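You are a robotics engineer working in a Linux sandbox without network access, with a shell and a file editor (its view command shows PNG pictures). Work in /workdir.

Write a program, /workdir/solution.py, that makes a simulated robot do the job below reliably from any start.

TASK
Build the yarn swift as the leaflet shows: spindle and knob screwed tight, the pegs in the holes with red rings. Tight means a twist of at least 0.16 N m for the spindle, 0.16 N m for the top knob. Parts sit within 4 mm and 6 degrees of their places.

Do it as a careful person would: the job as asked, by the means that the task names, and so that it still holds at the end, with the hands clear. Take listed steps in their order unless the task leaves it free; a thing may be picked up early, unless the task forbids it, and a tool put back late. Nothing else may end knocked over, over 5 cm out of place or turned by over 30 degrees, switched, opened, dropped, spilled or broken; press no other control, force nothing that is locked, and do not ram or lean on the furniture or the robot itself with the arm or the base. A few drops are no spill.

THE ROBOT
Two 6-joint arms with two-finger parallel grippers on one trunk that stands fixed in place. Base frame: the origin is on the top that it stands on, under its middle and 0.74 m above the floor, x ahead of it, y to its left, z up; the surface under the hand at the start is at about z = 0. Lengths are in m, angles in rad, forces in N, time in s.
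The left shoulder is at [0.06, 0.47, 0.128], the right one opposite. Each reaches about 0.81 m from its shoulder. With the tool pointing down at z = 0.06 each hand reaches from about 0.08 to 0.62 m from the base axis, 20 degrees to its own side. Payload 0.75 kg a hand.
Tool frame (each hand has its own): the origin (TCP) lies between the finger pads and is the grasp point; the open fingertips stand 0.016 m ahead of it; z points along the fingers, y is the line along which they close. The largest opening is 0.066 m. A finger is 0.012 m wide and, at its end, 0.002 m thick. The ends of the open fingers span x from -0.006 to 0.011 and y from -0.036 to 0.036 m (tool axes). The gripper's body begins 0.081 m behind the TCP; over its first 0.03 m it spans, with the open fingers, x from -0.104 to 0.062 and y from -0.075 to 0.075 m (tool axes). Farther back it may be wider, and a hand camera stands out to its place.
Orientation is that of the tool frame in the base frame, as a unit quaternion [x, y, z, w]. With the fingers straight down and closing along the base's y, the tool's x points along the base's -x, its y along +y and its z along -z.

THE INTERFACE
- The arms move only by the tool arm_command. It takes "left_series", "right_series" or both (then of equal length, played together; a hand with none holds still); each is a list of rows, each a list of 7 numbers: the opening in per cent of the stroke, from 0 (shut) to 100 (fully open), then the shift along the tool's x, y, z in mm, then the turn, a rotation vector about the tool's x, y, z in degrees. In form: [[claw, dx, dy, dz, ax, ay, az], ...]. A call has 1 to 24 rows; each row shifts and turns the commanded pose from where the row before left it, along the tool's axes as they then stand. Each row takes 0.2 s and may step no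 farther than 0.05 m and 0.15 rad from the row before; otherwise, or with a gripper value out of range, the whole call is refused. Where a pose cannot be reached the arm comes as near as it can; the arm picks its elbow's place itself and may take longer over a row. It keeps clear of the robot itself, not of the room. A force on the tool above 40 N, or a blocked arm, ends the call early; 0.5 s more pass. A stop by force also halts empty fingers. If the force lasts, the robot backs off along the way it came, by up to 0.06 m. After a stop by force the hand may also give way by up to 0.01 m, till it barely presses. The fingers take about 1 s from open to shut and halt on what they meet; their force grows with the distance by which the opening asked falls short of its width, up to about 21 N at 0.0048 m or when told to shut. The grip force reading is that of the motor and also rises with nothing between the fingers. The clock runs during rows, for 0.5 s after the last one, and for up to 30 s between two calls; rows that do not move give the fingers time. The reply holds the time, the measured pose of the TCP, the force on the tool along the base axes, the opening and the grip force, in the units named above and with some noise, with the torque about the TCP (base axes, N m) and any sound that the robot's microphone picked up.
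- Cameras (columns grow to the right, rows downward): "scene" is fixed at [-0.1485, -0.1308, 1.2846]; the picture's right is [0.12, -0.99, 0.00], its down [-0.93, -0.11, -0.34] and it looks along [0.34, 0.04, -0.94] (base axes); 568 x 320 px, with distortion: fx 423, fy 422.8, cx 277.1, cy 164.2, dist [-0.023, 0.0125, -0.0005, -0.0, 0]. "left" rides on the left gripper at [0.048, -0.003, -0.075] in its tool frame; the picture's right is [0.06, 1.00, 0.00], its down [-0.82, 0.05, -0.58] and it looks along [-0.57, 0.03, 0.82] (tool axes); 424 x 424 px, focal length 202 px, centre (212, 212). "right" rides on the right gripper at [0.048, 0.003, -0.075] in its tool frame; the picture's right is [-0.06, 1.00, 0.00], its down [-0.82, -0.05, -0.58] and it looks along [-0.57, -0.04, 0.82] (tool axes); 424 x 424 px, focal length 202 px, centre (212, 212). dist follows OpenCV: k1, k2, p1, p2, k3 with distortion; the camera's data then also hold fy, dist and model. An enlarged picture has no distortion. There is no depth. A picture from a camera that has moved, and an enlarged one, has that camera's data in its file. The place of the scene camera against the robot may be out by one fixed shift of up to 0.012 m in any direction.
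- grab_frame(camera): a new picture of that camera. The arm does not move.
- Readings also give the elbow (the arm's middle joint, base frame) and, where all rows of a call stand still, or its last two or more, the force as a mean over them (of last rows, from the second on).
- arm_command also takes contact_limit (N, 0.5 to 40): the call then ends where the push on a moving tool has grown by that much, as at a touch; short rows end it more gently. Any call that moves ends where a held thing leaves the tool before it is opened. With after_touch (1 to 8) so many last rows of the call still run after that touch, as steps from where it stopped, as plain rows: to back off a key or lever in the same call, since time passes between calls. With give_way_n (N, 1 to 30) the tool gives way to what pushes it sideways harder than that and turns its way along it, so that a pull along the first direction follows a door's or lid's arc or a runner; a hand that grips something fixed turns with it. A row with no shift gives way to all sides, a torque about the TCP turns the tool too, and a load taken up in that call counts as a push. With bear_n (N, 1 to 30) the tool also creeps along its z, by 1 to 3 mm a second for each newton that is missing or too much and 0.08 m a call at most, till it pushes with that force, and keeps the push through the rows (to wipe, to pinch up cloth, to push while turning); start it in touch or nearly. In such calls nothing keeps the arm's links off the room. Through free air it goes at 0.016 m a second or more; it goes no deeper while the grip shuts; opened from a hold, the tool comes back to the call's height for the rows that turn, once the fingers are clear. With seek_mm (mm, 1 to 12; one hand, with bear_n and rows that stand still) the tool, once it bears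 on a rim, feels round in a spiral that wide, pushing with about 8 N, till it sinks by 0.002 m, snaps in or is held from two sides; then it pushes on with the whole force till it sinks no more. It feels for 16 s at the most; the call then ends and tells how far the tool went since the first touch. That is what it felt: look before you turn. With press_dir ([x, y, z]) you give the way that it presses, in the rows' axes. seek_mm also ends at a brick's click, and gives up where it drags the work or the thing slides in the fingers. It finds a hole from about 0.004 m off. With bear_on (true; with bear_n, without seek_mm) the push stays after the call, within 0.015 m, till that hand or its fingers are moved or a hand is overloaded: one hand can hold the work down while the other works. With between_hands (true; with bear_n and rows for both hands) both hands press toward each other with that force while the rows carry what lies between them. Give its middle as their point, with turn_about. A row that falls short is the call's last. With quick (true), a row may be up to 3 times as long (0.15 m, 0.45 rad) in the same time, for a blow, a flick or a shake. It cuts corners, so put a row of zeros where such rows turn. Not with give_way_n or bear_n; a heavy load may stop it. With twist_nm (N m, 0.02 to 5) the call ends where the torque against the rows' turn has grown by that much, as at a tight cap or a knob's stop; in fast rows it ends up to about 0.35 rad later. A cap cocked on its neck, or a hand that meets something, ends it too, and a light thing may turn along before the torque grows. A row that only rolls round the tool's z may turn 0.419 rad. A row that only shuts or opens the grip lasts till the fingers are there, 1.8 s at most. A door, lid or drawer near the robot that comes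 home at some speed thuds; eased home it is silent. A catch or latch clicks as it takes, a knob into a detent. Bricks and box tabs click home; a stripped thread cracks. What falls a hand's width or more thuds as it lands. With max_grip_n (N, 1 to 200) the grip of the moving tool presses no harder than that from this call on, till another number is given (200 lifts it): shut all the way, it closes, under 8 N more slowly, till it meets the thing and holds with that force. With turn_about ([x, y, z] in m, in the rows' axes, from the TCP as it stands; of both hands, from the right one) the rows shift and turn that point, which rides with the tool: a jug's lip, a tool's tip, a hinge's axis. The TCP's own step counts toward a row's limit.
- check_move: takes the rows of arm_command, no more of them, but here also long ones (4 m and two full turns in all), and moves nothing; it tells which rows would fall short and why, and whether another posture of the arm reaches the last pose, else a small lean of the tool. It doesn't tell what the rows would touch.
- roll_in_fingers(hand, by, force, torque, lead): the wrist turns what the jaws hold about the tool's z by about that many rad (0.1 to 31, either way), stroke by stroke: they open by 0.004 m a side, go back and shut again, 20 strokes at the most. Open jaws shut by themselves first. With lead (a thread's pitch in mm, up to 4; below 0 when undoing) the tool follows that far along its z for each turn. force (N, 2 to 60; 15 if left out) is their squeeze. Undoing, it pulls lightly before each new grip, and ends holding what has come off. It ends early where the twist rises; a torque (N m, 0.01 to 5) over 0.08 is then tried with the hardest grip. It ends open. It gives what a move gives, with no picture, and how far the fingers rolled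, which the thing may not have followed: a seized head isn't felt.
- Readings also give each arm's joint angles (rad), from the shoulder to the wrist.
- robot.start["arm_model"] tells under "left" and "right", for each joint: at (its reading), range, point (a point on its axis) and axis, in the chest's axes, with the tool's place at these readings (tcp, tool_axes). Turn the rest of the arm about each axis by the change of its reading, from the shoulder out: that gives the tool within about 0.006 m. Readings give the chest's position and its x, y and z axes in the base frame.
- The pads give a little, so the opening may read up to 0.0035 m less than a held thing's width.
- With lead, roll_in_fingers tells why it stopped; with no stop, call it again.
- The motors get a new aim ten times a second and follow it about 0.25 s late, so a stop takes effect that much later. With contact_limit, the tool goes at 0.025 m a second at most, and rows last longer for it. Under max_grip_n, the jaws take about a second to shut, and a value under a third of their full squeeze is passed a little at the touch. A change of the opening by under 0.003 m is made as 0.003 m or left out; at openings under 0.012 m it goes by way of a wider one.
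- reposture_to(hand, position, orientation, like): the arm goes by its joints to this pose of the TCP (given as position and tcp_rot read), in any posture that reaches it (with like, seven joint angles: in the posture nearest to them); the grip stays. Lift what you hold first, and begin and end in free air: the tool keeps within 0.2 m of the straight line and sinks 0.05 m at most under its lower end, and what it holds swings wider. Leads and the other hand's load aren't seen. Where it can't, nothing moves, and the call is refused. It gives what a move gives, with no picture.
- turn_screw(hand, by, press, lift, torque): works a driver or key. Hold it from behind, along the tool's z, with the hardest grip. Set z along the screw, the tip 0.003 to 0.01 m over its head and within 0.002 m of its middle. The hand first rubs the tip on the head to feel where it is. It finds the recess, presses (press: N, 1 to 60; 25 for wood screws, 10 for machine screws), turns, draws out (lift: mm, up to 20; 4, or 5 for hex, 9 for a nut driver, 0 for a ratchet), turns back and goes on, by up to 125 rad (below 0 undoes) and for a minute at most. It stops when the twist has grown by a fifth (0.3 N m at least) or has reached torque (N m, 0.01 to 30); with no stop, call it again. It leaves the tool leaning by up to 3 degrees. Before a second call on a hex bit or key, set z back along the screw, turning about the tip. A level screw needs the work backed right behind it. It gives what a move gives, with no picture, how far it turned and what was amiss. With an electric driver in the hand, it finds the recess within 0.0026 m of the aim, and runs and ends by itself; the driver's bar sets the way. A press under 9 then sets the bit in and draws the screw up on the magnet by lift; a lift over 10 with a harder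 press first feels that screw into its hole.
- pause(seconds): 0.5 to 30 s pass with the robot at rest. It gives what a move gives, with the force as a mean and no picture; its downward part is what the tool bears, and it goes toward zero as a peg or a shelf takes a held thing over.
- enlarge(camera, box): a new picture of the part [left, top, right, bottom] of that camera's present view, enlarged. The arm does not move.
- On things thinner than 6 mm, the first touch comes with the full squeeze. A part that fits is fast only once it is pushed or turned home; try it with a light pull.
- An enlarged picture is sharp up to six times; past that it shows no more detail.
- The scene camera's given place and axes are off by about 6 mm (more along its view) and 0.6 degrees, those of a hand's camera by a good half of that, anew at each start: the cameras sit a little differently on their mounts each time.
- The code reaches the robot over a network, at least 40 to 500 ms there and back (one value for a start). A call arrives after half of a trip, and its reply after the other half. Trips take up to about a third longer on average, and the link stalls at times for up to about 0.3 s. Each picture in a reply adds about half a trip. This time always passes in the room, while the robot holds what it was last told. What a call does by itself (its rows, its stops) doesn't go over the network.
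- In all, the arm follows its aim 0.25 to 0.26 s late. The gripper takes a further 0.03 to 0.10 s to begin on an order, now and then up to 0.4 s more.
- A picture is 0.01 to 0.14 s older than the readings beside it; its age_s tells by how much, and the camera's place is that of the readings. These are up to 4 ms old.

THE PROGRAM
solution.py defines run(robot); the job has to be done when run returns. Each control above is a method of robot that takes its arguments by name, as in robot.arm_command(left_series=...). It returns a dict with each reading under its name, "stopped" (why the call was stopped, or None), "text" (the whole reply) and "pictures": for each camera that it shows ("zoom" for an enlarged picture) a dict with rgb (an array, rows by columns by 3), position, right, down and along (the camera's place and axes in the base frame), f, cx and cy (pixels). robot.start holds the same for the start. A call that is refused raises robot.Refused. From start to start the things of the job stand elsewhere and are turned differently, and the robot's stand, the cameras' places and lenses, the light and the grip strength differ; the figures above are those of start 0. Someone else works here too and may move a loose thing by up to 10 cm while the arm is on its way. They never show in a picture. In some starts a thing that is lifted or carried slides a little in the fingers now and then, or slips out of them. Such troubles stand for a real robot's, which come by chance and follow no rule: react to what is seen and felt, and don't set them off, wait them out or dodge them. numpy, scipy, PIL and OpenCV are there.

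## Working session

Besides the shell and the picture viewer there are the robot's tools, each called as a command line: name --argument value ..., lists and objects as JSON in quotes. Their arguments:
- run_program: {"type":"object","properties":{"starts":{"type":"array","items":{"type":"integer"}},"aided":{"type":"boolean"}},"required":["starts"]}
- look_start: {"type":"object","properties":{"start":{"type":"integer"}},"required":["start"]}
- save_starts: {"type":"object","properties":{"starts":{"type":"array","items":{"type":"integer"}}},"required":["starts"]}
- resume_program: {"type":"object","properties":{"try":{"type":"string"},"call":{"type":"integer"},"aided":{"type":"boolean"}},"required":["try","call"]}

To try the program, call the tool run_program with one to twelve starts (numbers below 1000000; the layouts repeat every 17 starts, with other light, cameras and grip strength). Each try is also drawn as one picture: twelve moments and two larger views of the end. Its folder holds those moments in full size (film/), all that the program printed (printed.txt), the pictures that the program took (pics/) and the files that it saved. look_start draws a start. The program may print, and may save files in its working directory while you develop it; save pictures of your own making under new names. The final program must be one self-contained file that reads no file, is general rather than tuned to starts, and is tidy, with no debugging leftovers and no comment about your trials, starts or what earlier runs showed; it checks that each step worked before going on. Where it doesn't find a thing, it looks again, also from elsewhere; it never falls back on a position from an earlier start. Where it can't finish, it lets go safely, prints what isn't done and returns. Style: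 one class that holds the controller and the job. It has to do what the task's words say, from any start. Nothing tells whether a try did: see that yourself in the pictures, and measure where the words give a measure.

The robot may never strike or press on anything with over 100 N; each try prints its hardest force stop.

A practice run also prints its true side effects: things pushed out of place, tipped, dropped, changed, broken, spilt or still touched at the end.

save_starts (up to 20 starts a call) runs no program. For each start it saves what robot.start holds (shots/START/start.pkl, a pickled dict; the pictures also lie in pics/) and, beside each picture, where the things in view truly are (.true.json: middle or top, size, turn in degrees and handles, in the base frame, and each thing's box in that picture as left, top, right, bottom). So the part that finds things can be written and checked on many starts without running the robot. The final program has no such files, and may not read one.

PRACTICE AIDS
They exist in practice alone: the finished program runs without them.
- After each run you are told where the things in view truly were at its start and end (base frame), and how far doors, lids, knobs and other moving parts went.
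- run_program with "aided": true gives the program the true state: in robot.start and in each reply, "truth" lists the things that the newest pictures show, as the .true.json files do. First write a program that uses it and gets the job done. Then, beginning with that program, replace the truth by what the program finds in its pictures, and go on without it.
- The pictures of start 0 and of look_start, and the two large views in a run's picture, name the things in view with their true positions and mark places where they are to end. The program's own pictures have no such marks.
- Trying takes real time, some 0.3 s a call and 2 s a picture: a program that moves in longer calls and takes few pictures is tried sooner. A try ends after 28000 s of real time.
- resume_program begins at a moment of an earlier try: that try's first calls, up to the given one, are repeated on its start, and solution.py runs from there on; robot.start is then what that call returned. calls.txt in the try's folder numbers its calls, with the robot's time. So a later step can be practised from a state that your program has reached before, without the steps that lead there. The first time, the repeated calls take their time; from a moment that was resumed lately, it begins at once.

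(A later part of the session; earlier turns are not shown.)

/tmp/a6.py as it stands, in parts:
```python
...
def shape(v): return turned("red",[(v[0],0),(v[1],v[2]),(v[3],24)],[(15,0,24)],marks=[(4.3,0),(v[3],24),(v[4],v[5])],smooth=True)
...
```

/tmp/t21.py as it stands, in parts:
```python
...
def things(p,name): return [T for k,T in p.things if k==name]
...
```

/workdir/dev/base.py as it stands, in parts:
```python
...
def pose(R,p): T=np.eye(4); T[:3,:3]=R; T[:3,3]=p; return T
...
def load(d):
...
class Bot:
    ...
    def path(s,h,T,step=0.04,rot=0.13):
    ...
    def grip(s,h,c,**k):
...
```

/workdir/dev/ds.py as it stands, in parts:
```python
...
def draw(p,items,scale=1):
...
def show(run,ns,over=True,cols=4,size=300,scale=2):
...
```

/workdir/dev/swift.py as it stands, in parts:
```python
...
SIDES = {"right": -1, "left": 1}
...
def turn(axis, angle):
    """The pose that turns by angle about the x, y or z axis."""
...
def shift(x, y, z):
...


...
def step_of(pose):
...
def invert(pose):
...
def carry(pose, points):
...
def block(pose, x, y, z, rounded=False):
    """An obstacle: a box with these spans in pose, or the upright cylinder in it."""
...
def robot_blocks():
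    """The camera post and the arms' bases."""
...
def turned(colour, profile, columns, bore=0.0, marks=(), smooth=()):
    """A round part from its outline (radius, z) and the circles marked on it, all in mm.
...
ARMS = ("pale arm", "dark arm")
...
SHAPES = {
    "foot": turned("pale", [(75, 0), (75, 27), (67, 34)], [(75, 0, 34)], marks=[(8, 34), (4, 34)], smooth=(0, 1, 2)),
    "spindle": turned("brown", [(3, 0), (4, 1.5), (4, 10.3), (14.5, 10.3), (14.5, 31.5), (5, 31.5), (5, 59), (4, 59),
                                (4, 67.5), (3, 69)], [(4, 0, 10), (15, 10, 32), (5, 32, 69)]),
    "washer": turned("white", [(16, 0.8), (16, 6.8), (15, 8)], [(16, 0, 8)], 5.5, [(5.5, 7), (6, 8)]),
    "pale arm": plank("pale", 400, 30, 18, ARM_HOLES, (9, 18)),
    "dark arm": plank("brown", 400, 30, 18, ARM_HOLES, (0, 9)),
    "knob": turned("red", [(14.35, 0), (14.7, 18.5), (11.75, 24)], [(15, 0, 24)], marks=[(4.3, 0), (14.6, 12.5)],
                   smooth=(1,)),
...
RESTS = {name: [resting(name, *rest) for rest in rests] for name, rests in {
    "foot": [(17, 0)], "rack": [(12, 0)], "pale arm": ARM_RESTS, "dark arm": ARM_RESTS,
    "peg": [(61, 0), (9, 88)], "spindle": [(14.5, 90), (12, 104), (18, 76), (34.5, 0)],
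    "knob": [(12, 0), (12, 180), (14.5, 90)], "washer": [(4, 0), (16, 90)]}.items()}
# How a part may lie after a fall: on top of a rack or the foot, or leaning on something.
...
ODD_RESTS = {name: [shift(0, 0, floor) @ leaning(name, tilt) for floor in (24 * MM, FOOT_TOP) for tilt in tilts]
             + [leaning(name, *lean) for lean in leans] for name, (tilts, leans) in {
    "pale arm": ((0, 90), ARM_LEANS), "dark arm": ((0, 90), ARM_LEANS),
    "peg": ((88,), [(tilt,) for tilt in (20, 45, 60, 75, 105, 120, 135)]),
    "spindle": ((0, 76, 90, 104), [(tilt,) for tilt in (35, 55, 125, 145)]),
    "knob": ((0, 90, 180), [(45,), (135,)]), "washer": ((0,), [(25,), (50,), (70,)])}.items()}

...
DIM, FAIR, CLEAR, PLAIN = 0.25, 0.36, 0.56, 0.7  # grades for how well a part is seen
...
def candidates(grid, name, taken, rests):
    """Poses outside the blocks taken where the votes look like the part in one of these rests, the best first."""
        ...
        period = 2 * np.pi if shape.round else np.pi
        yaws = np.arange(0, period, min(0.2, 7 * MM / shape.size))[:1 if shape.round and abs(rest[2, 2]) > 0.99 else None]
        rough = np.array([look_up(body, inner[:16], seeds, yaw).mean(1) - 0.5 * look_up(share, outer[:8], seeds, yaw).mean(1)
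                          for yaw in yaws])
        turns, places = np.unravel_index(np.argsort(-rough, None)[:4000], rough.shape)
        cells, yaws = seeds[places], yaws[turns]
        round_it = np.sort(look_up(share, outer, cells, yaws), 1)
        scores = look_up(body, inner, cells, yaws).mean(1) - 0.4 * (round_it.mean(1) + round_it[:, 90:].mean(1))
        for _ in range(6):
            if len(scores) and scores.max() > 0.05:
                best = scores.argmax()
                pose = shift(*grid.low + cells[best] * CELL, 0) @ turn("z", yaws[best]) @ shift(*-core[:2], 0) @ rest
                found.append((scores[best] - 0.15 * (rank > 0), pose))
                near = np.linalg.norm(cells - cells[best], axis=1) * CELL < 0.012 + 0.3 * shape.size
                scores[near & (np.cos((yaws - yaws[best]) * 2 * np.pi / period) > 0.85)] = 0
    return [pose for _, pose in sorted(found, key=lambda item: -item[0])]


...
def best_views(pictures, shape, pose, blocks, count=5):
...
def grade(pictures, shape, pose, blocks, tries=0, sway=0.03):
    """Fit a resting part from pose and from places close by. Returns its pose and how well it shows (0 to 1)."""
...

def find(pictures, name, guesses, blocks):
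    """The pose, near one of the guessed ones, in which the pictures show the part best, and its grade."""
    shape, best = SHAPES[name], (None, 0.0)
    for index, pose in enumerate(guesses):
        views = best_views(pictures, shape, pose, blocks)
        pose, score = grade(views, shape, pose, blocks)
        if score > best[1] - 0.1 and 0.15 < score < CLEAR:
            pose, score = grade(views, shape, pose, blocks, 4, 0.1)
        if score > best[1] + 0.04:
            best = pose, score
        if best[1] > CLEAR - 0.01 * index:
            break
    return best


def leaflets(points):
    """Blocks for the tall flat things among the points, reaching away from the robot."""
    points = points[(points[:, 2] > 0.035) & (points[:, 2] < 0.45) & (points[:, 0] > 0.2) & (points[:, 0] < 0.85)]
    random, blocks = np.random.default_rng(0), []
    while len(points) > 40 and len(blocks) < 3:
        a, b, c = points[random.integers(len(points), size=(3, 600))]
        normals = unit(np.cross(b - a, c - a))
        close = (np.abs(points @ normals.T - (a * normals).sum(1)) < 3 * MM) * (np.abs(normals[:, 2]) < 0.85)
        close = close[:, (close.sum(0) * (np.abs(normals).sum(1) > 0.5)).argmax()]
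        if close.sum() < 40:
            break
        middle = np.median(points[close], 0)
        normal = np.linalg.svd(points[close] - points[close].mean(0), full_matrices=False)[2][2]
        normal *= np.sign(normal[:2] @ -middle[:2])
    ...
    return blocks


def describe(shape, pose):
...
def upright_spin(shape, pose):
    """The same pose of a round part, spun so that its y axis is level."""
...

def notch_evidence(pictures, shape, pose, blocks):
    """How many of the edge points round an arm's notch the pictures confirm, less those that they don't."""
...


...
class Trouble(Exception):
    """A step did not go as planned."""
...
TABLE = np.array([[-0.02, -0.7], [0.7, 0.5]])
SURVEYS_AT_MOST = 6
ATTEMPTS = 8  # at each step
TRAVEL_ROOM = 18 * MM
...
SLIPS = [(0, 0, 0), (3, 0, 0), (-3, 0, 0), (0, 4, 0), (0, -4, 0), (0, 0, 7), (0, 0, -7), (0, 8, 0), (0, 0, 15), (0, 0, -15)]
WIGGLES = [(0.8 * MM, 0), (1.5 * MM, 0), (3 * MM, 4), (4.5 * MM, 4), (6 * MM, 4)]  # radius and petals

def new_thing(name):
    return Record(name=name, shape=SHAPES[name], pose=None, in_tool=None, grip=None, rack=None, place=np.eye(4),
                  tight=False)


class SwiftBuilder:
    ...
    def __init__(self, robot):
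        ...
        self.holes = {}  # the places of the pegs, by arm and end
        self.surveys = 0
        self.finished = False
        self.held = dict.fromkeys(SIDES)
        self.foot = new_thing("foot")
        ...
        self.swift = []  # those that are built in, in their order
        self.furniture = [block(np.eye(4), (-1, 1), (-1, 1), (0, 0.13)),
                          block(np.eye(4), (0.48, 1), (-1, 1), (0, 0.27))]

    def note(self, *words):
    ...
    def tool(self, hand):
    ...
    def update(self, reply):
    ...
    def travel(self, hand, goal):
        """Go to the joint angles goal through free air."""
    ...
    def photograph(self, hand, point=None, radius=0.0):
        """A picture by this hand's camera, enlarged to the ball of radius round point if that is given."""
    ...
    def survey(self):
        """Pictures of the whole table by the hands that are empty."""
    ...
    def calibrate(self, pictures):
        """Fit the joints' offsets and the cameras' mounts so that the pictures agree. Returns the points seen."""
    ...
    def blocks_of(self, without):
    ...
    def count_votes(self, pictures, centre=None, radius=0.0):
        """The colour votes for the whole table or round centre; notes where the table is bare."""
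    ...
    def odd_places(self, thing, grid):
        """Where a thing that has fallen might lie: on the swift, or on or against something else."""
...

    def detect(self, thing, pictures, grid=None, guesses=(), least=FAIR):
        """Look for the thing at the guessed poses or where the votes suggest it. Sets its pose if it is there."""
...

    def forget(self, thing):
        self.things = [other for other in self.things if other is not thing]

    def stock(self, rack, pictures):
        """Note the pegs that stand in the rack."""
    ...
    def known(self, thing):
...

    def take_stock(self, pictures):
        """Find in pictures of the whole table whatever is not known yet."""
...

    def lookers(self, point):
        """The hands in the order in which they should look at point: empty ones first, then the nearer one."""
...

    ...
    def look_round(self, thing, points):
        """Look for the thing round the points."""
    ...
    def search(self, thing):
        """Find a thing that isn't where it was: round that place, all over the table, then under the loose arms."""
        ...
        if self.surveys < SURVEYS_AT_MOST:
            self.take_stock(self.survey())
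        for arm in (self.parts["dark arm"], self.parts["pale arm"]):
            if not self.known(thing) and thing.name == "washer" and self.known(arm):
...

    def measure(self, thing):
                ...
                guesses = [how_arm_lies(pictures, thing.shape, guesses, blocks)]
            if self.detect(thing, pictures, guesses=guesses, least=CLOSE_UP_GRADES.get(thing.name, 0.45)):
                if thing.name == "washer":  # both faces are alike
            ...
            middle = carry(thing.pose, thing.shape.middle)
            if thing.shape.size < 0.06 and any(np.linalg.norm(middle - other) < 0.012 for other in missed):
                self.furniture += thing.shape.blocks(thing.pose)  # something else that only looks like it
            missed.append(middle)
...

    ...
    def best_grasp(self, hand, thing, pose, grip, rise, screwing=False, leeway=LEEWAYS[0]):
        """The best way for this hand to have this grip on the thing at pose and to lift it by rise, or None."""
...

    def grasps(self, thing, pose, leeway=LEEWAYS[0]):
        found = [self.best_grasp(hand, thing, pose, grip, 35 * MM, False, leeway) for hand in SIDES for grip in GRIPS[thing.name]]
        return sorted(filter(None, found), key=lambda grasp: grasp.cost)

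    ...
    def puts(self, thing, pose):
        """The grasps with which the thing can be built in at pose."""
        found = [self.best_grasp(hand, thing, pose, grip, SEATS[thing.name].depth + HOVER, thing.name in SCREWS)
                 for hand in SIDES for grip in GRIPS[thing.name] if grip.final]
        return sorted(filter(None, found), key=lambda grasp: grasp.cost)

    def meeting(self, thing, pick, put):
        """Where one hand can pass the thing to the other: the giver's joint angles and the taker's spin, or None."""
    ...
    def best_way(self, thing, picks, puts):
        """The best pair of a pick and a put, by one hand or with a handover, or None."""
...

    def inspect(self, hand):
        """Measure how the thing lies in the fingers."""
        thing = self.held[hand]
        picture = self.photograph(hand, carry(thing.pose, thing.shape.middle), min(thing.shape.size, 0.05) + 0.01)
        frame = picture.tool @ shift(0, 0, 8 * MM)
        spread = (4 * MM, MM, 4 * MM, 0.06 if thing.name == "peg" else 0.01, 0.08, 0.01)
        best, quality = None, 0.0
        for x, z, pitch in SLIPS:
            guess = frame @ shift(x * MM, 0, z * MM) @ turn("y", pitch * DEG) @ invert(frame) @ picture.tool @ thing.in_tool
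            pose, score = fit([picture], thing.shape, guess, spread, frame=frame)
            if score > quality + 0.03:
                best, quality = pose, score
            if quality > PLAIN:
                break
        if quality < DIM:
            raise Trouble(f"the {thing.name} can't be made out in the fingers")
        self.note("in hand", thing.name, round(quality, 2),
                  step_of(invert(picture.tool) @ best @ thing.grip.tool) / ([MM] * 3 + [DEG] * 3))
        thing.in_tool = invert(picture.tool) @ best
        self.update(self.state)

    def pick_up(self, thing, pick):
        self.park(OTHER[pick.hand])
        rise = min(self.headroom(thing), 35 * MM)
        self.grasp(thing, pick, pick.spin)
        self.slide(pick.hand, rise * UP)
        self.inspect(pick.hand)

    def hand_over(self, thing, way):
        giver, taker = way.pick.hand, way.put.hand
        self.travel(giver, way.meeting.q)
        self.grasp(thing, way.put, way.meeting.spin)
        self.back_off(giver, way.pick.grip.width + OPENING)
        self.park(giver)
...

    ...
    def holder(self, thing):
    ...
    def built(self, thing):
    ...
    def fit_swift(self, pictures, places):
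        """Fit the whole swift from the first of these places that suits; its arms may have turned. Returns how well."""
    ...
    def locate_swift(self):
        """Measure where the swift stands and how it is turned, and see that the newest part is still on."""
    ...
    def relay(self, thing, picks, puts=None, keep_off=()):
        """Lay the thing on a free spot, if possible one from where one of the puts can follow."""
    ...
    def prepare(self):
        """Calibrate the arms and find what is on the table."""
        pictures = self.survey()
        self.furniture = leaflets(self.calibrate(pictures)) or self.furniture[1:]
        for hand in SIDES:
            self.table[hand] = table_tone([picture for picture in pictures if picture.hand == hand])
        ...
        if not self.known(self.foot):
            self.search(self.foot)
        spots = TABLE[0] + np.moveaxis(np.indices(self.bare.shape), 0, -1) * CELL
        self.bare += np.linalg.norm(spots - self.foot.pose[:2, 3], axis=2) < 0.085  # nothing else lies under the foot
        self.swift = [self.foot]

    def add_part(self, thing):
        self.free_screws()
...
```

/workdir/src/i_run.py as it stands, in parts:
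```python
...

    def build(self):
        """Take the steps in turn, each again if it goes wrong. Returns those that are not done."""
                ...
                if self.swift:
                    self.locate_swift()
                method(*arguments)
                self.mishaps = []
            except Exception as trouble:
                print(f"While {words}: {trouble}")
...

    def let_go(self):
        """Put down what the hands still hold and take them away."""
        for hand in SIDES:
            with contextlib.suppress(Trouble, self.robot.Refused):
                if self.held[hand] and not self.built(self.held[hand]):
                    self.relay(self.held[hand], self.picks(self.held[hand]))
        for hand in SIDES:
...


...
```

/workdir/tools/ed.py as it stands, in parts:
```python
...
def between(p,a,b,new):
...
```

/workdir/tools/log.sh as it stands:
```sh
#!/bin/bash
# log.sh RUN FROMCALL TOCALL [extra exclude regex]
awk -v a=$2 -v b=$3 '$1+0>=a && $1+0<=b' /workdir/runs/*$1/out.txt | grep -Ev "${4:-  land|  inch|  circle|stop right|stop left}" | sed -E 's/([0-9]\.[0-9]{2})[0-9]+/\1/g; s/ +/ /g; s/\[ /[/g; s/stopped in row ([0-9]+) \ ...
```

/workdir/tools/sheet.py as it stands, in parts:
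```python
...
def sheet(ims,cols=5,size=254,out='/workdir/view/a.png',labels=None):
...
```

View /workdir/view/a.png

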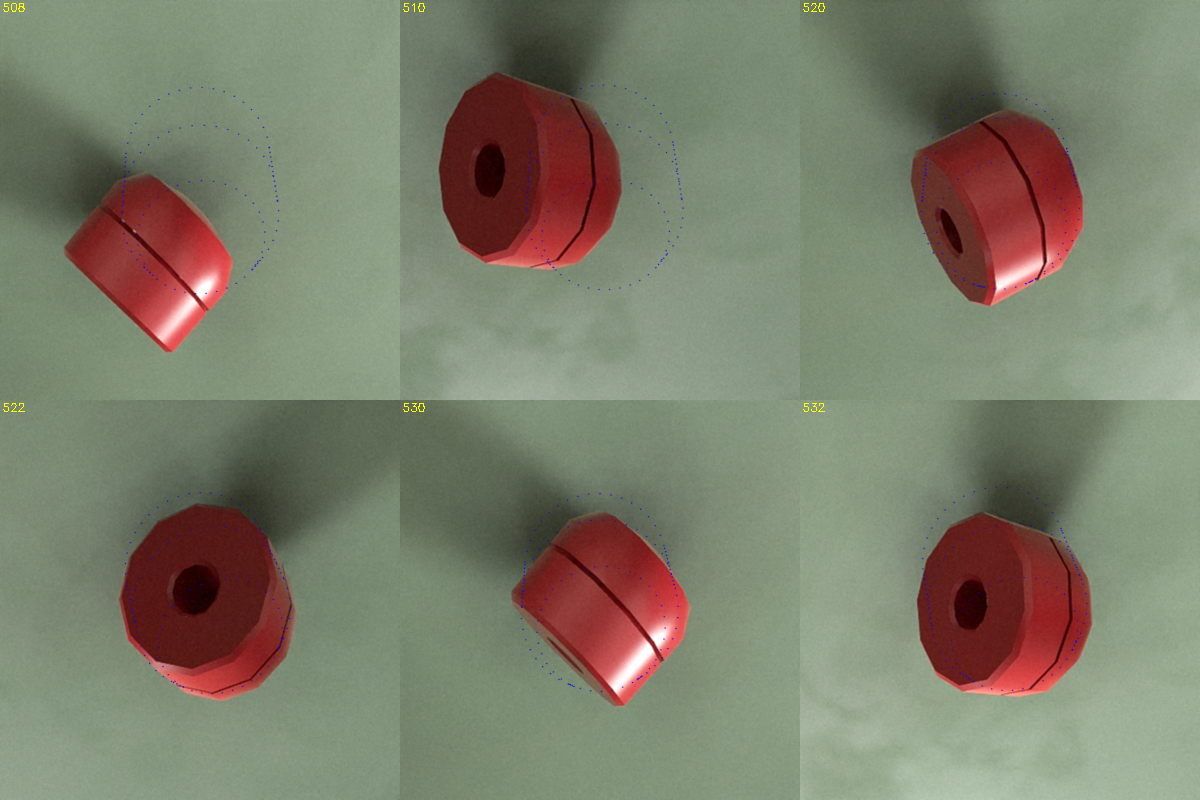

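```bash
cd /workdir; cat > /tmp/e.py <<'EOF'
from tools.ed import *
sub('c_y','''        for _ in range(6):
            if len(scores)''','''        for _ in range(max(6, 12 // len(rests))):
            if len(scores)''')
sub('c_y','''def notch_evidence(''','''def any_rests(pictures, thing, blocks):
    """Of all the ways in which a round thing could rest or lean at its place, those that the pictures show best."""
    place = shift(*carry(thing.pose, thing.shape.middle)[:2], 0)
    poses = [place @ turn("z", yaw * DEG) @ rest for rest in RESTS[thing.name] + ODD_RESTS[thing.name]
             for yaw in range(0, 360 if abs(rest[2, 2]) < 0.99 else 1, 30)]
    fits = [fit(pictures, thing.shape, pose, (0.01, 0.01, 0.003, 0.15, 0.15, 0.3), 6 * MM, blocks) for pose in poses]
    return [pose for pose, _ in sorted(fits, key=lambda item: -item[1])[:4]]


def notch_evidence(''')
EOF
PYTHONPATH=. python3 /tmp/e.py; cat > /tmp/a3.py <<'EOF'
from dev.ds import *
import time
b=ck('034_start79',499); b.note=print; t=b.parts['knob']; ims=[]
for ns in ((508,510),(520,522),(530,532)):
    P=[pic('034_start79',n) for n in ns]; t.pose=[T for k,T in P[0].things if k=='knob'][0]; t0=time.time()
    G=any_rests(P,t,b.blocks_of([t])); print(time.time()-t0,[describe(t.shape,g) for g in G])
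    b.detect(t,P,guesses=G); ims+=[draw(p,[(t.shape,t.pose)],2) for p in P]
sheet(ims,3,330)
EOF
tools/py /tmp/a3.py
```

```text
3.4039862155914307 [array([ 133. , -292. ,   14.7, -111.4,  141.2]), array([ 128.1, -299.2,   13.8, -126.3,   52.7]), array([ 128.2, -297.4,   11.5, -175.4,  137.3]), array([ 134.3, -297.6,   15.9,  -32.4,   85.8])]
detect knob 0.29 [ 136.  -287.2    6.4 -116.1  151.7]
3.090996742248535 [array([ 140.4, -288.1,   15. ,  -61.1,  125.7]), array([ 142.2, -286.9,   16.5,  116.9,   46.8]), array([ 139.3, -286.1,   12.5,  -98.1,  143.5]), array([ 139.7, -286.7,   13.4, -109. ,  146.1])]
detect knob 0.52 [ 139.2 -288.9   13.9  -58.7  121.8]
3.4181923866271973 [array([ 140. , -288.5,   14.1,  -56. ,  119.7]), array([ 142.5, -287.5,   17.2,  113.1,   45.6]), array([ 143. , -287.5,   17.6,  105.1,   46.1]), array([ 140.4, -288.3,   14.4,  -48.3,  120.7])]
detect knob 0.52 [ 140.  -288.3   13.9  -55.9  119.9]
```

View /workdir/view/a.png

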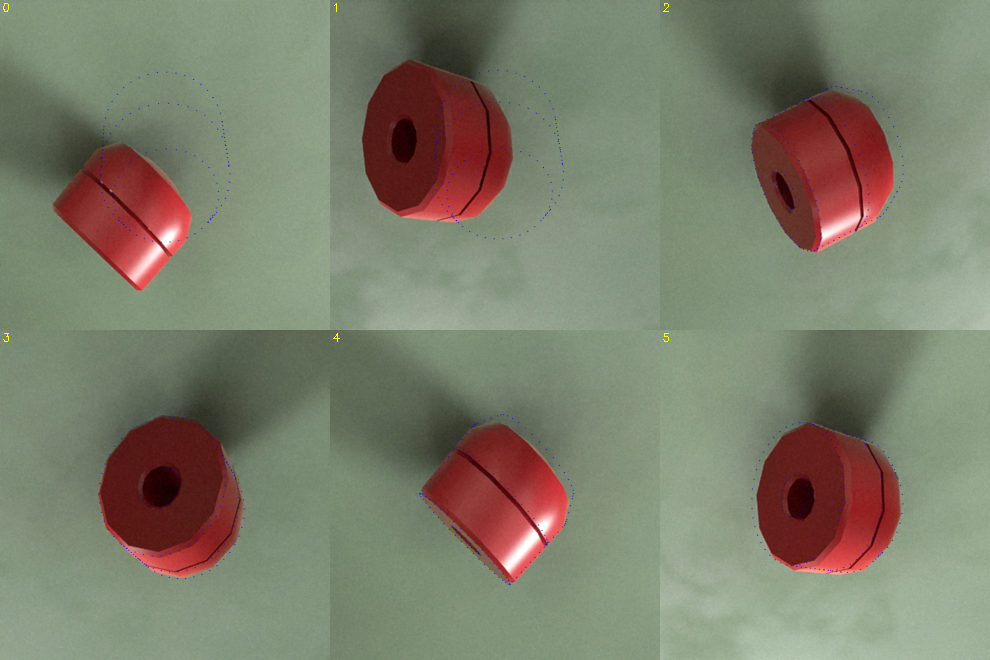

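```bash
cd /workdir; cat > /tmp/a5.py <<'EOF'
from dev.ds import *
import re
from scipy.optimize import minimize
sets=[]
K=SHAPES['knob']
b=ck('034_start79',499); t=b.parts['knob']
for ns in ((520,522),(530,532)):
    P=[pic('034_start79',n) for n in ns]; t.pose=[T for k,T in P[0].things if k=='knob'][0]
    b.detect(t,P,guesses=any_rests(P,t,[])); sets.append((P,t.pose,[],2.0))
for r in ('034_start86','034_start87','034_start88','034_start89','034_start91','034_start63','034_start94'):
    L=open(f'runs/{r}/out.txt').read().split('\n')
    for kind,w in (('detect knob',1),('last look knob',.7),('in hand knob',.7)):
        c=[int(l.split()[0]) for l in L if kind in l and int(l.split()[0])>100]
        if not c: continue
        n=c[0]; ns=[m for m in ((n-3,n-2,n-1,n) if kind[0]=='d' else (n,)) if os.path.exists(f'runs/{r}/p/{m}.pkl')]
        P=[pic(r,m) for m in ns[-2:]]; T=[T for k,T in P[0].things if k=='knob'][0]
        T,s=grade(P,K,T,[],4); print(r,kind,ns,round(s,2),describe(K,T))
        if s>0.4: sets.append((P,T,[],w))
pickle.dump(sets,open('/tmp/knobsets.pkl','wb'))
p=sets[1][0][0]; sheet([p.rgb,sets[0][0][0].rgb,sets[2][0][0].rgb],3,424)
EOF
tools/py /tmp/a5.py
```

```text
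034_start86 detect knob [333, 335] 0.62 [ 370.4 -432.3   10.7    8.9    0.3]
034_start86 last look knob [338] 0.61 [ 370.1 -432.6   11.2    8.6    0.9]
034_start86 in hand knob [344] 0.64 [ 371.3 -432.2   45.1    9.1    1. ]
034_start87 detect knob [421, 423] 0.64 [ 411.  -494.9   10.8  -10.     0.1]
034_start87 last look knob [426] 0.67 [ 410.9 -494.8   11.3  -10.4    0.6]
034_start87 in hand knob [432] 0.69 [ 409.1 -497.5   43.7    4.9    1.1]
034_start88 detect knob [329, 331] 0.63 [ 136.7 -211.4    8.6  -11.8    1.9]
034_start88 last look knob [334] 0.68 [ 137.  -211.6    9.1  -11.1    1.1]
034_start88 in hand knob [340] 0.66 [ 137.6 -212.8   43.8  139.1    0.7]
034_start89 detect knob [521, 523] 0.32 [ 147.9 -305.7   11.6  -20.3    0.4]
034_start89 last look knob [526] 0.45 [ 147.  -305.7    9.5  -20.5    0.4]
034_start89 in hand knob [572] 0.64 [ 146.4 -307.2   45.1  174.6    1. ]
034_start91 detect knob [347, 349] 0.51 [ 370.9 -419.3   10.3   -3.8    1.8]
034_start91 last look knob [352] 0.63 [ 371.3 -419.7   10.9   -4.8    0.4]
034_start91 in hand knob [360] 0.62 [ 371.9 -421.2   45.5   10.4    1.5]
034_start63 detect knob [426, 428] 0.3 [ 260.2 -274.6   11.1    8.9    1. ]
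034_start63 last look knob [432] 0.64 [ 260.4 -274.3   10.8    9.4    1.3]
034_start63 in hand knob [437] 0.66 [ 258.7 -275.8   39.5   84.6    0.8]
034_start94 detect knob [382, 384] 0.58 [ 300.5 -414.     7.7   -8.5    2.4]
034_start94 last look knob [387] 0.62 [ 300.2 -414.3    9.2   -7.4    1.2]
034_start94 in hand knob [394] 0.66 [ 299.5 -415.3   41.9    8.     0.8]
```

View /workdir/view/a.png

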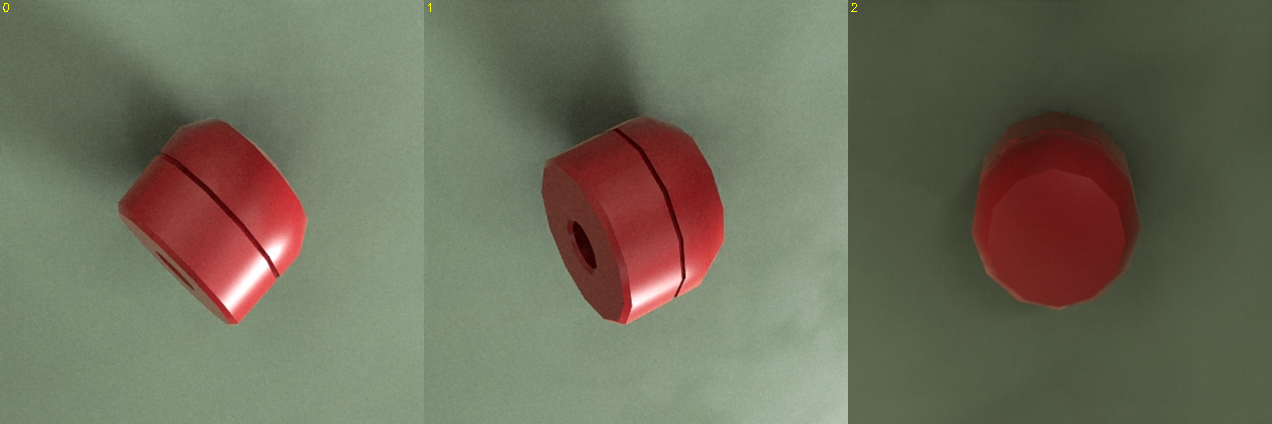

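```bash
cd /workdir; cat > /tmp/a6.py <<'EOF'
from dev.ds import *
sets=pickle.load(open('/tmp/knobsets.pkl','rb')); sets=sets[:2]+sets[2:14]
def mk(v): return turned("red",[(v[0],0),(v[1],v[2]),(v[3],v[4])],[(15,0,24)],marks=[(v[6],0),(v[1],v[5])],smooth=(1,))
def score(v):
    K=mk(v); q=[fit(P,K,T,(.005,.005,.003,.05,.05,.05),2*MM)[1] for P,T,_,w in sets]; W=[s[3] for s in sets]
    return np.average(q,weights=W),q
v=np.array([14.35,14.7,18.5,11.75,24,12.5,4.3]); best,q=score(v); print(best,np.array(q))
for start in ([14.35,14.5,17,11.6,22.5,11.3,4.3],[14.3,14.4,16.5,11.5,22,11,4.2],[14.35,14.5,17.5,11.7,23,11.5,4.2]):
    s,q=score(np.array(start)); print(start,s,np.array(q))
    if s>best: best,v=s,np.array(start)
for step in (0.6,0.3,0.2):
    for i in range(7):
        for d in (step,-step):
            u=v.copy(); u[i]+=d*(0.5 if i in(0,1,3,6) else 1); s,q=score(u)
            if s>best+0.001: best,v=s,u; break
    print(step,v,best,np.array(score(v)[1]))
EOF
time tools/py /tmp/a6.py; python3 -c "
import json,glob
d=json.load(open(glob.glob('/workdir/shots/0/pics/*scene.true.json')[0])); d=d if isinstance(d,list) else d['things']
print([t for t in d if 'knob' in t['name']])"
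```

```text
0.599500169870712 [0.47 0.55 0.64 0.64 0.65 0.65 0.67 0.7  0.65 0.69 0.66 0.51 0.68 0.53]
[14.35, 14.5, 17, 11.6, 22.5, 11.3, 4.3] 0.6471816515952458 [0.65 0.6  0.63 0.65 0.66 0.69 0.69 0.72 0.68 0.69 0.71 0.53 0.7  0.57]
[14.3, 14.4, 16.5, 11.5, 22, 11, 4.2] 0.6550826017497192 [0.67 0.68 0.59 0.66 0.66 0.66 0.69 0.72 0.64 0.69 0.72 0.53 0.71 0.55]
[14.35, 14.5, 17.5, 11.7, 23, 11.5, 4.2] 0.6344440760322502 [0.62 0.58 0.64 0.65 0.66 0.67 0.67 0.71 0.66 0.68 0.68 0.56 0.68 0.56]
0.6 [14.6 14.7 15.9 11.8 21.4 11.   4.2] 0.6801515388380996 [0.72 0.7  0.65 0.65 0.67 0.7  0.69 0.73 0.7  0.67 0.71 0.53 0.72 0.59]
0.3 [14.45 14.7  15.9  11.8  21.4  11.    4.2 ] 0.6829439993251961 [0.73 0.7  0.65 0.65 0.67 0.71 0.69 0.74 0.71 0.66 0.72 0.54 0.72 0.59]
0.2 [14.45 14.7  15.9  11.7  21.4  10.8   4.2 ] 0.6877533073003009 [0.73 0.73 0.64 0.65 0.68 0.72 0.69 0.75 0.72 0.67 0.73 0.5  0.73 0.59]
[{'name': 'top knob', 'centre': [0.389, -0.392, 0.012], 'size': [0.03, 0.03, 0.024], 'yaw': -100.0, 'tilt': 0, 'foot_top_z': [0.0, 0.024], 'box': [368, 148, 375, 157]}]
real	0m22.364s
user	0m22.090s
sys	0m0.147s
```

```bash
cd /workdir; cat > /tmp/e.py <<'EOF'
from tools.ed import *
sub('b_shapes','''turned("red", [(14.35, 0), (14.7, 18.5), (11.75, 24)], [(15, 0, 24)], marks=[(4.3, 0), (14.6, 12.5)],''',
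'''turned("red", [(14.45, 1.5), (14.7, 17.4), (11.7, 23)], [(15, 0, 24)], marks=[(4.2, 1.5), (14.7, 12.3)],''')
sub('b_shapes','''"knob": [(12, 0), (12, 180), (14.5, 90)]''','''"knob": [(11.5, 0), (12, 180), (14.5, 90), (14.5, 120)]''')
sub('b_shapes','''[(45,), (135,)]''','''[(45,), (145,)]''')
EOF
PYTHONPATH=. python3 /tmp/e.py; cat > /tmp/a6.py <<'EOF'
from dev.ds import *
sets=pickle.load(open('/tmp/knobsets.pkl','rb')); K=SHAPES['knob']
for P,T,_,w in sets:
    if w>=1: p,s=grade(P,K,T,[],3); print(round(s,2),describe(K,p),(p[:3,3]/MM).round(1))
# seated knobs
for r in ('034_start86','034_start87','034_start88','034_start89','034_start91','034_start63'):
    L=open(f'runs/{r}/out.txt').read().split('\n'); i=[k for k,l in enumerate(L) if 'setting a peg' in l][0]
    n=int([l for l in L[i:] if ' swift ' in l][0].split()[0]); b=ck(r,int(L[i].split()[0]))
    P=[pic(r,m) for m in range(n-8,n+1) if os.path.exists(f'runs/{r}/p/{m}.pkl') and m>int(L[i].split()[0])]
    b.fit_swift(P,[b.foot.pose[:3,3]]); t=b.parts['knob']; p,s=grade(P,K,t.pose,b.blocks_of([t]),3); print(r,len(P),round(s,2),(p-t.pose)[:3,3]/MM)
EOF
tools/py /tmp/a6.py
```

```text
0.71 [ 140.7 -288.2   15.4 -146.9  121.1] [ 149.  -282.8   21.3]
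0.69 [ 140.5 -288.4   15.1 -145.1  119.8] [ 148.7 -282.7   20.8]
0.63 [ 370.3 -432.4   11.1    8.1    0.5] [ 370.3 -432.5   -0.4]
0.71 [ 411.  -494.9   11.3  -10.2    0.3] [ 410.9 -494.8   -0.2]
0.71 [ 136.8 -211.7    8.9  -11.2    0.7] [ 136.6 -211.6   -2.6]
0.58 [ 370.9 -419.3   10.6   -3.7    0.9] [ 371.  -419.4   -0.9]
0.64 [ 300.6 -414.3    8.2   -7.6    1.1] [ 300.4 -414.3   -3.3]
034_start86 4 0.62 [-0.03 -0.04 -0.65]
034_start87 4 0.67 [ 0.34 -0.3  -0.52]
034_start88 4 0.64 [-0.19 -0.02 -0.75]
034_start89 4 0.66 [ 0.23 -0.08 -0.2 ]
034_start91 4 0.62 [-0.04  0.   -0.68]
034_start63 4 0.64 [-0.04 -0.39 -0.36]
```

```bash
cd /workdir; cat > /tmp/e.py <<'EOF'
from tools.ed import *
sub('b_shapes','''[(14.45, 1.5), (14.7, 17.4), (11.7, 23)], [(15, 0, 24)], marks=[(4.2, 1.5), (14.7, 12.3)],''',
'''[(14.45, 1), (14.7, 16.9), (11.7, 22.5)], [(15, 0, 24)], marks=[(4.2, 1), (14.7, 11.8)],''')
sub('b_shapes','''"knob": [(11.5, 0), (12, 180),''','''"knob": [(11.25, 0), (11.25, 180),''')
EOF
PYTHONPATH=. python3 /tmp/e.py; cat > /tmp/q.py <<'EOF'
import re,glob,collections,numpy as np,sys
Q=collections.defaultdict(list)
for f in glob.glob('runs/03[014]_*/out.txt'):
    for l in open(f):
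        m=re.match(r'(\d+) \d+ (in hand|last look) ([a-z ]+) (\d\.\d+)(.*)',l)
        if m: Q[m[2],m[3]].append((float(m[4]),f[5:16],m[1],re.sub(' +',' ',m[5])))
for k,v in sorted(Q.items()):
    v.sort(); print(k,len(v),np.quantile([x[0] for x in v],(.05,.2,.5)).round(2))
    if k[0]=='in hand':
        for x in v[:4]: print('    ',x)
EOF
python3 /tmp/q.py
```

```text
('in hand', 'dark arm') 60 [0.6  0.65 0.7 ]
     (0.56, '031_start72', '412', ' [-3.39 0.63 0.02 -0.07 0.68 -0.09]')
     (0.57, '031_start73', '347', ' [-0.62 -0.05 1.69 -0.18 1.41 0.65]')
     (0.6, '031_start72', '282', ' [-0.73 0.64 -0.86 -0.23 0.06 0.37]')
     (0.6, '031_start72', '407', ' [-3.15 0.68 -0.7 -0.15 1.29 -0. ]')
('in hand', 'knob') 55 [0.58 0.62 0.64]
     (0.51, '031_start65', '502', ' [-0.07 0. 0.04 0.12 0.53 -0.07]')
     (0.54, '031_start65', '530', ' [ 0.07 0.03 -1.06 0.58 -1.68 0. ]')
     (0.58, '031_start65', '525', ' [-0.06 -0.06 -0.89 0.25 -1.42 0. ]')
     (0.58, '031_start73', '427', ' [ 0.09 -0.14 -1.03 -0.29 -3.2 -0.01]')
('in hand', 'pale arm') 67 [0.63 0.66 0.7 ]
     (0.58, '031_start70', '379', ' [-3.19 -0.08 1.89 -0.33 1.36 0.25]')
     (0.58, '034_start94', '319', ' [ 0.8 -0.22 1.9 0.05 -1.96 0.1 ]')
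     (0.59, '031_start70', '341', ' [-2.96 -0.06 2.03 -0.25 0.14 0.21]')
     (0.63, '031_start72', '365', ' [-1.43 0.66 0.48 0.01 -0.6 0.07]')
('in hand', 'peg') 176 [0.61 0.65 0.7 ]
     (0.54, '030_start59', '612', ' [ 0.57 -0.13 -5.69 0.68 -0.43 -0.01]')
     (0.54, '034_start86', '540', ' [-0.23 -0.01 1.8 0.03 -1.14 -0. ]')
     (0.57, '034_start63', '751', ' [-0.6 -0.03 -0.8 -0.7 -1.35 0.02]')
     (0.6, '034_start75', '789', ' [-0.11 0.37 -0.91 2.01 -0.94 -0.05]')
('in hand', 'spindle') 113 [0.54 0.6  0.65]
     (0.26, '034_start85', '81', ' [ 2.55 -0.01 -0.54 0. -3.53 -0.03]')
     (0.44, '030_start60', '103', ' [-1.18 0.54 0.81 0.01 0.09 -0.37]')
     (0.45, '034_start63', '122', ' [ 1.38 0.43 -2.42 0.36 1.02 1.05]')
     (0.52, '031_start68', '81', ' [-1.84 0.31 -1.27 0.01 -0.05 0.46]')
('in hand', 'washer') 67 [0.65 0.68 0.73]
     (0.55, '030_start60', '249', ' [-0.61 -0.09 4.82 -0.01 2.55 -0.01]')
     (0.63, '031_start72', '316', ' [ 0.78 0.75 0.18 0.18 0.79 -0.03]')
     (0.64, '034_start76', '252', ' [-1.84 0.3 -0.06 -0.12 -0.18 0.05]')
     (0.65, '031_start76', '307', ' [-3.68 0.32 0.67 -0.23 -0.07 0.09]')
('last look', 'dark arm') 34 [0.58 0.62 0.68]
('last look', 'knob') 64 [0.59 0.63 0.65]
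('last look', 'pale arm') 40 [0.65 0.68 0.73]
('last look', 'peg') 88 [0.57 0.62 0.68]
('last look', 'spindle') 115 [0.17 0.47 0.54]
('last look', 'washer') 37 [0.68 0.74 0.8 ]
```

```bash
cd /workdir; cat > /tmp/e.py <<'EOF'
from tools.ed import *
between('g_handle','    def inspect(self, hand):','    def pick_up(','''    def inspect(self, hand):
        """Measure how the thing lies in the fingers. One that has swung round counts as held in a new way."""
        thing, best, quality = self.held[hand], None, 0.0
        spread = (4 * MM, MM, 4 * MM, 0.06 if thing.name == "peg" else 0.01, 0.08, 0.01)
        for slips, beyond in ((SLIPS, 0.01), (SWINGS, 0.035)):
            if quality < 0.5:
                picture = self.photograph(hand, carry(thing.pose, thing.shape.middle), min(thing.shape.size, 0.05) + beyond)
                pads = picture.tool @ shift(0, 0, 8 * MM)
                for x, z, pitch in slips:
                    guess = pads @ shift(x * MM, 0, z * MM) @ turn("y", pitch * DEG) @ shift(0, 0, -8 * MM) @ thing.in_tool
                    pose, score = fit([picture], thing.shape, guess, spread, frame=pads)
                    if score > quality + 0.03:
                        best, quality = invert(picture.tool) @ pose, score
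                    if quality > PLAIN:
                        break
        if quality < FAIR:
            raise Trouble(f"the {thing.name} can't be made out in the fingers")
        slip = step_of(best @ thing.grip.tool)
        self.note("in hand", thing.name, round(quality, 2), slip / ([MM] * 3 + [DEG] * 3))
        thing.in_tool = best
        self.update(self.state)
        if abs(slip[4]) > 11 * DEG:
            final = thing.grip.final and thing.name not in SCREWS
            thing.grip = Record(width=thing.grip.width, final=final, cost=0.0, tool=invert(best))
            raise Trouble(f"the {thing.name} swung round in the fingers")

''')
sub('g_handle','''        self.travel(giver, way.meeting.q)
''','''        self.travel(giver, way.meeting.q)
        self.inspect(giver)
''')
sub('d_motion','''WIGGLES = [''','''SWINGS = [(x, z, pitch) for pitch in range(-96, 97, 12) for x, z in ((0, 0), (0, 6), (-4, 3), (4, 3), (0, 12))]
WIGGLES = [''')
sub('f_plan','''    def grasps(self, thing, pose, leeway=LEEWAYS[0]):
        found = [self.best_grasp(hand, thing, pose, grip, 35 * MM, False, leeway) for hand in SIDES for grip in GRIPS[thing.name]]
''','''    def grip_choices(self, thing):
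        """Each hand with each of the thing's grips, and with the one that it has on it."""
        choices = list(itertools.product(SIDES, GRIPS[thing.name]))
        own = self.holder(thing) and all(grip is not thing.grip for _, grip in choices)
        return choices + [(self.holder(thing), thing.grip)] * bool(own)

    def grasps(self, thing, pose, leeway=LEEWAYS[0]):
        found = [self.best_grasp(hand, thing, pose, grip, 35 * MM, False, leeway) for hand, grip in self.grip_choices(thing)]
''')
sub('f_plan','''                 for hand in SIDES for grip in GRIPS[thing.name] if grip.final]''','''                 for hand, grip in self.grip_choices(thing) if grip.final]''')
EOF
PYTHONPATH=. python3 /tmp/e.py; tools/log.sh 034_start85 60 110 | head -30; ls runs/034_start85/ck*; cat > /tmp/a3.py <<'EOF'
from dev.ds import *
import time
r='034_start85'
n=sorted(int(f.split('ck')[-1][:-4]) for f in glob.glob(f'runs/{r}/ck*'))[2]
b=ck(r,n); b.note=print; t=b.parts['spindle']; h=b.holder(t); p=pic(r,81); b.photograph=lambda *a:p
t0=time.time()
try: b.inspect(h)
except Trouble as e: print(e,time.time()-t0)
sheet([draw(p,[(t.shape,p.tool@t.in_tool)],2)],1,500)
picks=b.picks(t); puts=b.puts(t,b.foot.pose@SEATS['spindle'].place); print([(q.hand,q.cost) for q in puts]); w=b.best_way(t,picks,puts); print(w and (w.cost,w.pick.hand,w.put.hand))
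b.carry_along=lambda *a:None; b.put_down=lambda *a:None; b.relay(t,picks,puts)
EOF
tools/py /tmp/a3.py
```

```text
62 102 calibration 29 7273 6187 [[-23.3 -2.1 6. 11.2 36.6 11.4 -1.9 -0.2 2.3 -3.8 -0.8 0. ]
62 102 detect foot 0.72 [234.5 -150.1 17.4 -0.1 1.1]
62 102 detect rack 0.76 [288.5 42.1 12.7 69.2 1.6]
62 102 detect peg 0.49 [270.3 -4.4 61.2 55.5 0.9]
62 102 detect peg 0.65 [305.9 88.9 61. 69.1 1. ]
62 102 detect rack 0.73 [259.1 -351.8 12.2 114.2 2. ]
62 102 detect peg 0.6 [279.3 -397.3 60.4 120.5 0.3]
62 102 detect peg 0.65 [238.3 -306. 61. 116.1 0.4]
62 102 detect pale arm 0.62 [415.8 -116.9 20.9 93. 1.3]
62 102 detect dark arm 0.67 [479.7 -113.3 20.6 92.9 1.6]
62 102 detect spindle 0.48 [256.9 210.9 15.8 -22.3 89.9]
62 102 detect knob 0.61 [379.7 -397.5 8.5 -6.3 1.9]
62 102 detect washer 0.61 [531.5 130.7 5.6 -0. 3.8]
62 102 ===== putting on the spindle real 207 cpu 21
67 134 swift 0.65 [-0.5 -0.16 0.69 0. ]
72 147 detect spindle 0.45 [258.1 210.5 14.8 -17.2 89.8]
72 147 way spindle left right 2.6
75 155 last look spindle 0.41 [0.04 1.64 0.72 1.12 -0.15 -0. ]
78 162 reached [-1.16 0.5 -0.95]
79 164 gap spindle 28.2
81 166 in hand spindle 0.26 [2.55 -0.01 -0.54 0. -3.53 -0.03]
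85 177 last look spindle 0.17 [0.7 3.45 -1.98 3.49 -1.26 -3.84]
85 177 TROUBLE the spindle is no longer where it was
85 177 ===== putting on the spindle real 292 cpu 26
92 192 swift 0.72 [0.63 -0.03 -0.3 0. ]
92 192 way spindle left right 2.1
97 207 last look spindle 0.12 [-1.59 -1.27 -1.89 -1.73 0.03 0.8 ]
97 207 TROUBLE the spindle is no longer where it was
97 207 ===== putting on the spindle real 340 cpu 29
104 222 swift 0.66 [-0.26 0.31 0.14 0. ]
runs/034_start85/ck0.pkl
runs/034_start85/ck108.pkl
runs/034_start85/ck118.pkl
runs/034_start85/ck128.pkl
runs/034_start85/ck138.pkl
runs/034_start85/ck149.pkl
runs/034_start85/ck159.pkl
runs/034_start85/ck62.pkl
runs/034_start85/ck85.pkl
runs/034_start85/ck97.pkl
in hand spindle 0.61 [ 1.2  -0.29 13.14  0.06 22.14  0.12]
the spindle swung round in the fingers 2.2159857749938965
[('right', np.float64(0.6169862075611914))]
(np.float64(2.116986207561191), 'left', 'right')
relay spindle [ 0.32 -0.05  0.01] left left
```

View /workdir/view/a.png

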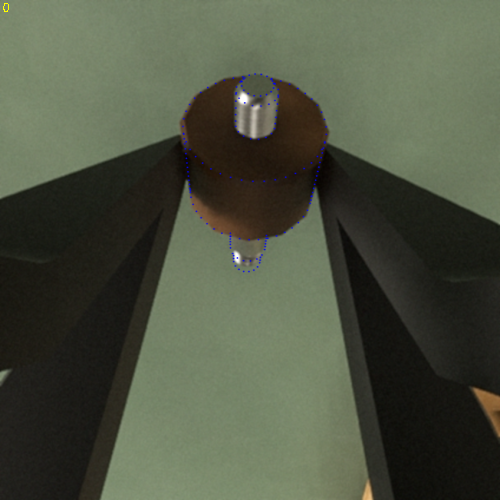

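```bash
cd /workdir; cat > /tmp/e.py <<'EOF'
from tools.ed import *
between('c_y','def find(','def leaflets(','''def find(pictures, name, guesses, blocks, doubt):
    """The pose, near one of the guessed ones, in which the pictures show the part best, and its grade less doubt(pose)."""
    shape, best = SHAPES[name], (None, 0.0)
    for index, pose in enumerate(guesses):
        views = best_views(pictures, shape, pose, blocks)
        pose, score = grade(views, shape, pose, blocks)
        if score > best[1] - 0.1 and 0.15 < score < CLEAR:
            pose, score = grade(views, shape, pose, blocks, 4, 0.1)
        if score > best[1] + 0.04 and (score := score - doubt(pose)) > best[1] + 0.04:
            best = pose, score
        if best[1] > max(CLEAR - 0.01 * index, 0.45):
            break
    return best


''')
between('e_find','    def detect(','    def forget(','''    def doubt(self, thing, pose):
        """How far the table looked like the small thing at pose from the start, when that was seen elsewhere."""
        middle = carry(pose, thing.shape.middle)
        sightings = [place for other in [*self.pegs, thing] if other.name == thing.name for place in other.sightings]
        if thing.shape.size > 0.06 or not sightings or np.linalg.norm(sightings - middle, axis=1).min() < 0.02:
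            return 0.0
        views = best_views(self.first_survey, thing.shape, pose, ())
        return 1.5 * max(grade(views, thing.shape, pose, ())[1] - 0.2, 0)

    def detect(self, thing, pictures, grid=None, guesses=(), least=FAIR):
        """Look for the thing at the guessed poses or where the votes suggest it. Sets its pose if it is there."""
        hiding = self.blocks_of([thing]) + robot_blocks()
        if grid:
            guesses = candidates(grid, thing.name, hiding + self.furniture, RESTS[thing.name])[:16]
        pose, score = find(pictures, thing.name, guesses, hiding, lambda pose: self.doubt(thing, pose) if grid else 0)
        if grid and self.swift and thing.name in ODD_RESTS and score < CLEAR:
            odd = find(pictures, thing.name, self.odd_places(thing, grid), hiding, lambda pose: self.doubt(thing, pose))
            pose, score = odd if odd[1] > score + 0.04 else (pose, score)
        self.note("detect", thing.name, round(score, 2), pose is not None and describe(thing.shape, pose))
        thing.hint = pose
        if score < least:
            return False
        thing.pose = upright_spin(thing.shape, pose)
        thing.sightings += [] if grid else [carry(pose, thing.shape.middle)]
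        if not self.known(thing):
            self.things.append(thing)
        return True

''')
between('e_find','    def take_stock(','    def lookers(','''    def take_stock(self, pictures, wanted=()):
        """Find in pictures of the whole table whatever is not known yet; pegs outside the racks only if wanted."""
        grid = self.count_votes(pictures)
        for thing in [self.foot, *(self.parts[name] for name in ARMS), *self.racks, *self.parts.values(), *wanted]:
            if not self.known(thing) and self.detect(thing, pictures, grid) and thing.name == "rack":
                self.stock(thing, pictures)

''')
sub('e_find','''            self.take_stock(self.survey())
''','''            self.take_stock(self.survey(), [thing])
        if not self.known(thing) and thing.hint is not None:
            self.look_round(thing, [carry(thing.hint, thing.shape.middle)])
''')
sub('e_find','''            if self.detect(thing, pictures, guesses=guesses, least=CLOSE_UP''','''            elif thing.name in ODD_RESTS and missed:
                guesses = any_rests(pictures, thing, blocks) + guesses
            if self.detect(thing, pictures, guesses=guesses, least=CLOSE_UP''')
sub('e_find','''            if thing.shape.size < 0.06 and any(np.linalg.norm(middle - other) < 0.012 for other in missed):
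''','''            if thing.shape.size < 0.06 and sum(np.linalg.norm(middle - other) < 0.012 for other in missed) > bool(thing.sightings):
''')
sub('d_motion','''                  tight=False)''','''                  tight=False, hint=None, sightings=[])''')
sub('d_motion','''        self.surveys = 0
''','''        self.surveys = 0
        self.first_survey = []
''')
sub('d_motion','''SURVEYS_AT_MOST = 6
''','''# The hands keep off what the survey does not show.
UNSEEN = [block(np.eye(4), (0.43, 1), (0.4, 1), (0, 0.28)), block(np.eye(4), (0, 1), (0.5, 1), (0, 0.05))]
SURVEYS_AT_MOST = 6
''')
sub('h_job','''        self.furniture = leaflets(self.calibrate(pictures)) or self.furniture[1:]
''','''        self.furniture = (leaflets(self.calibrate(pictures)) or FIRST_GUESS[1:]) + UNSEEN
''')
sub('d_motion','''        self.furniture = [block(np.eye(4), (-1, 1), (-1, 1), (0, 0.13)),
                          block(np.eye(4), (0.48, 1), (-1, 1), (0, 0.27))]
''','''        self.furniture = list(FIRST_GUESS)
''')
sub('d_motion','''# The hands keep off what the survey does not show.
''','''# What the hands keep off before the survey (anything low, and the leaflet), and what the survey does not show.
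FIRST_GUESS = [block(np.eye(4), (-1, 1), (-1, 1), (0, 0.13)), block(np.eye(4), (0.48, 1), (-1, 1), (0, 0.27))]
''')
sub('h_job','''        pictures = self.survey()
        self.furniture''','''        self.first_survey = pictures = self.survey()
        self.furniture''')
sub('h_job','''            self.search(self.foot)
''','''            self.search(self.foot)
        for thing in [*self.racks, *(self.parts[name] for name in ARMS)]:
            if not self.known(thing):
                with contextlib.suppress(Trouble):
                    self.search(thing)
''')
sub('i_run','''                    self.locate_swift()
''','''                    self.locate_swift()
                if failures.count(words) in (3, 6):
                    self.empty_hands()
''')
between('i_run','    def let_go(','        for hand in SIDES:\n            with contextlib.suppress(Trouble, self.robot.Refused):\n                if self.held[hand]:\n','''    def let_go(self):
        """Put down what the hands still hold and take them away."""
        with contextlib.suppress(Trouble, self.robot.Refused):
            self.empty_hands()
''')
sub('i_run','''    def build(self):''','''    def empty_hands(self):
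        for thing in list(self.held.values()):
            if thing and not self.built(thing):
                self.relay(thing, self.picks(thing))

    def build(self):''')
EOF
PYTHONPATH=. python3 /tmp/e.py; grep -n "def snapshot" -A16 dev/truth.py; sed -n '/def let_go/,/^def run/p' src/i_run.py
```

```text
21:def snapshot(b):
22-    A=[b.foot,*b.racks,*b.parts.values(),*b.pegs]; ix=lambda t:None if t is None else [i for i,u in enumerate(A) if u is t][0]
23-    d={k:v for k,v in vars(b).items() if k not in('robot','foot','racks','parts','pegs','things','swift','held','note','state') and not callable(v)}
24-    return d,[{k:(ix(v) if k=='rack' else v) for k,v in vars(t).items() if k!='shape'} for t in A],[ix(t) for t in b.things],[ix(t) for t in b.swift],{h:ix(t) for h,t in b.held.items()}
25-def restore(b,s):
26-    A=[b.foot,*b.racks,*b.parts.values(),*b.pegs]; vars(b).update(s[0])
27-    for t,v in zip(A,s[1]):
28-        vars(t).update(v); t.rack=None if v['rack'] is None else A[v['rack']]
29-        if t.grip: t.grip=min(GRIPS[t.name],key=lambda g:np.abs(g.tool-t.grip.tool).sum())
30-    b.things=[A[i] for i in s[2]]; b.swift=[A[i] for i in s[3]]; b.held={h:None if i is None else A[i] for h,i in s[4].items()}
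    def let_go(self):
        """Put down what the hands still hold and take them away."""
        with contextlib.suppress(Trouble, self.robot.Refused):
            self.empty_hands()
        for hand in SIDES:
            with contextlib.suppress(Trouble, self.robot.Refused):
                if self.held[hand]:
                    self.lower(hand, 0.0)
                    self.back_off(hand, FULL_GAP)
                self.park(hand)


def run(robot):
```

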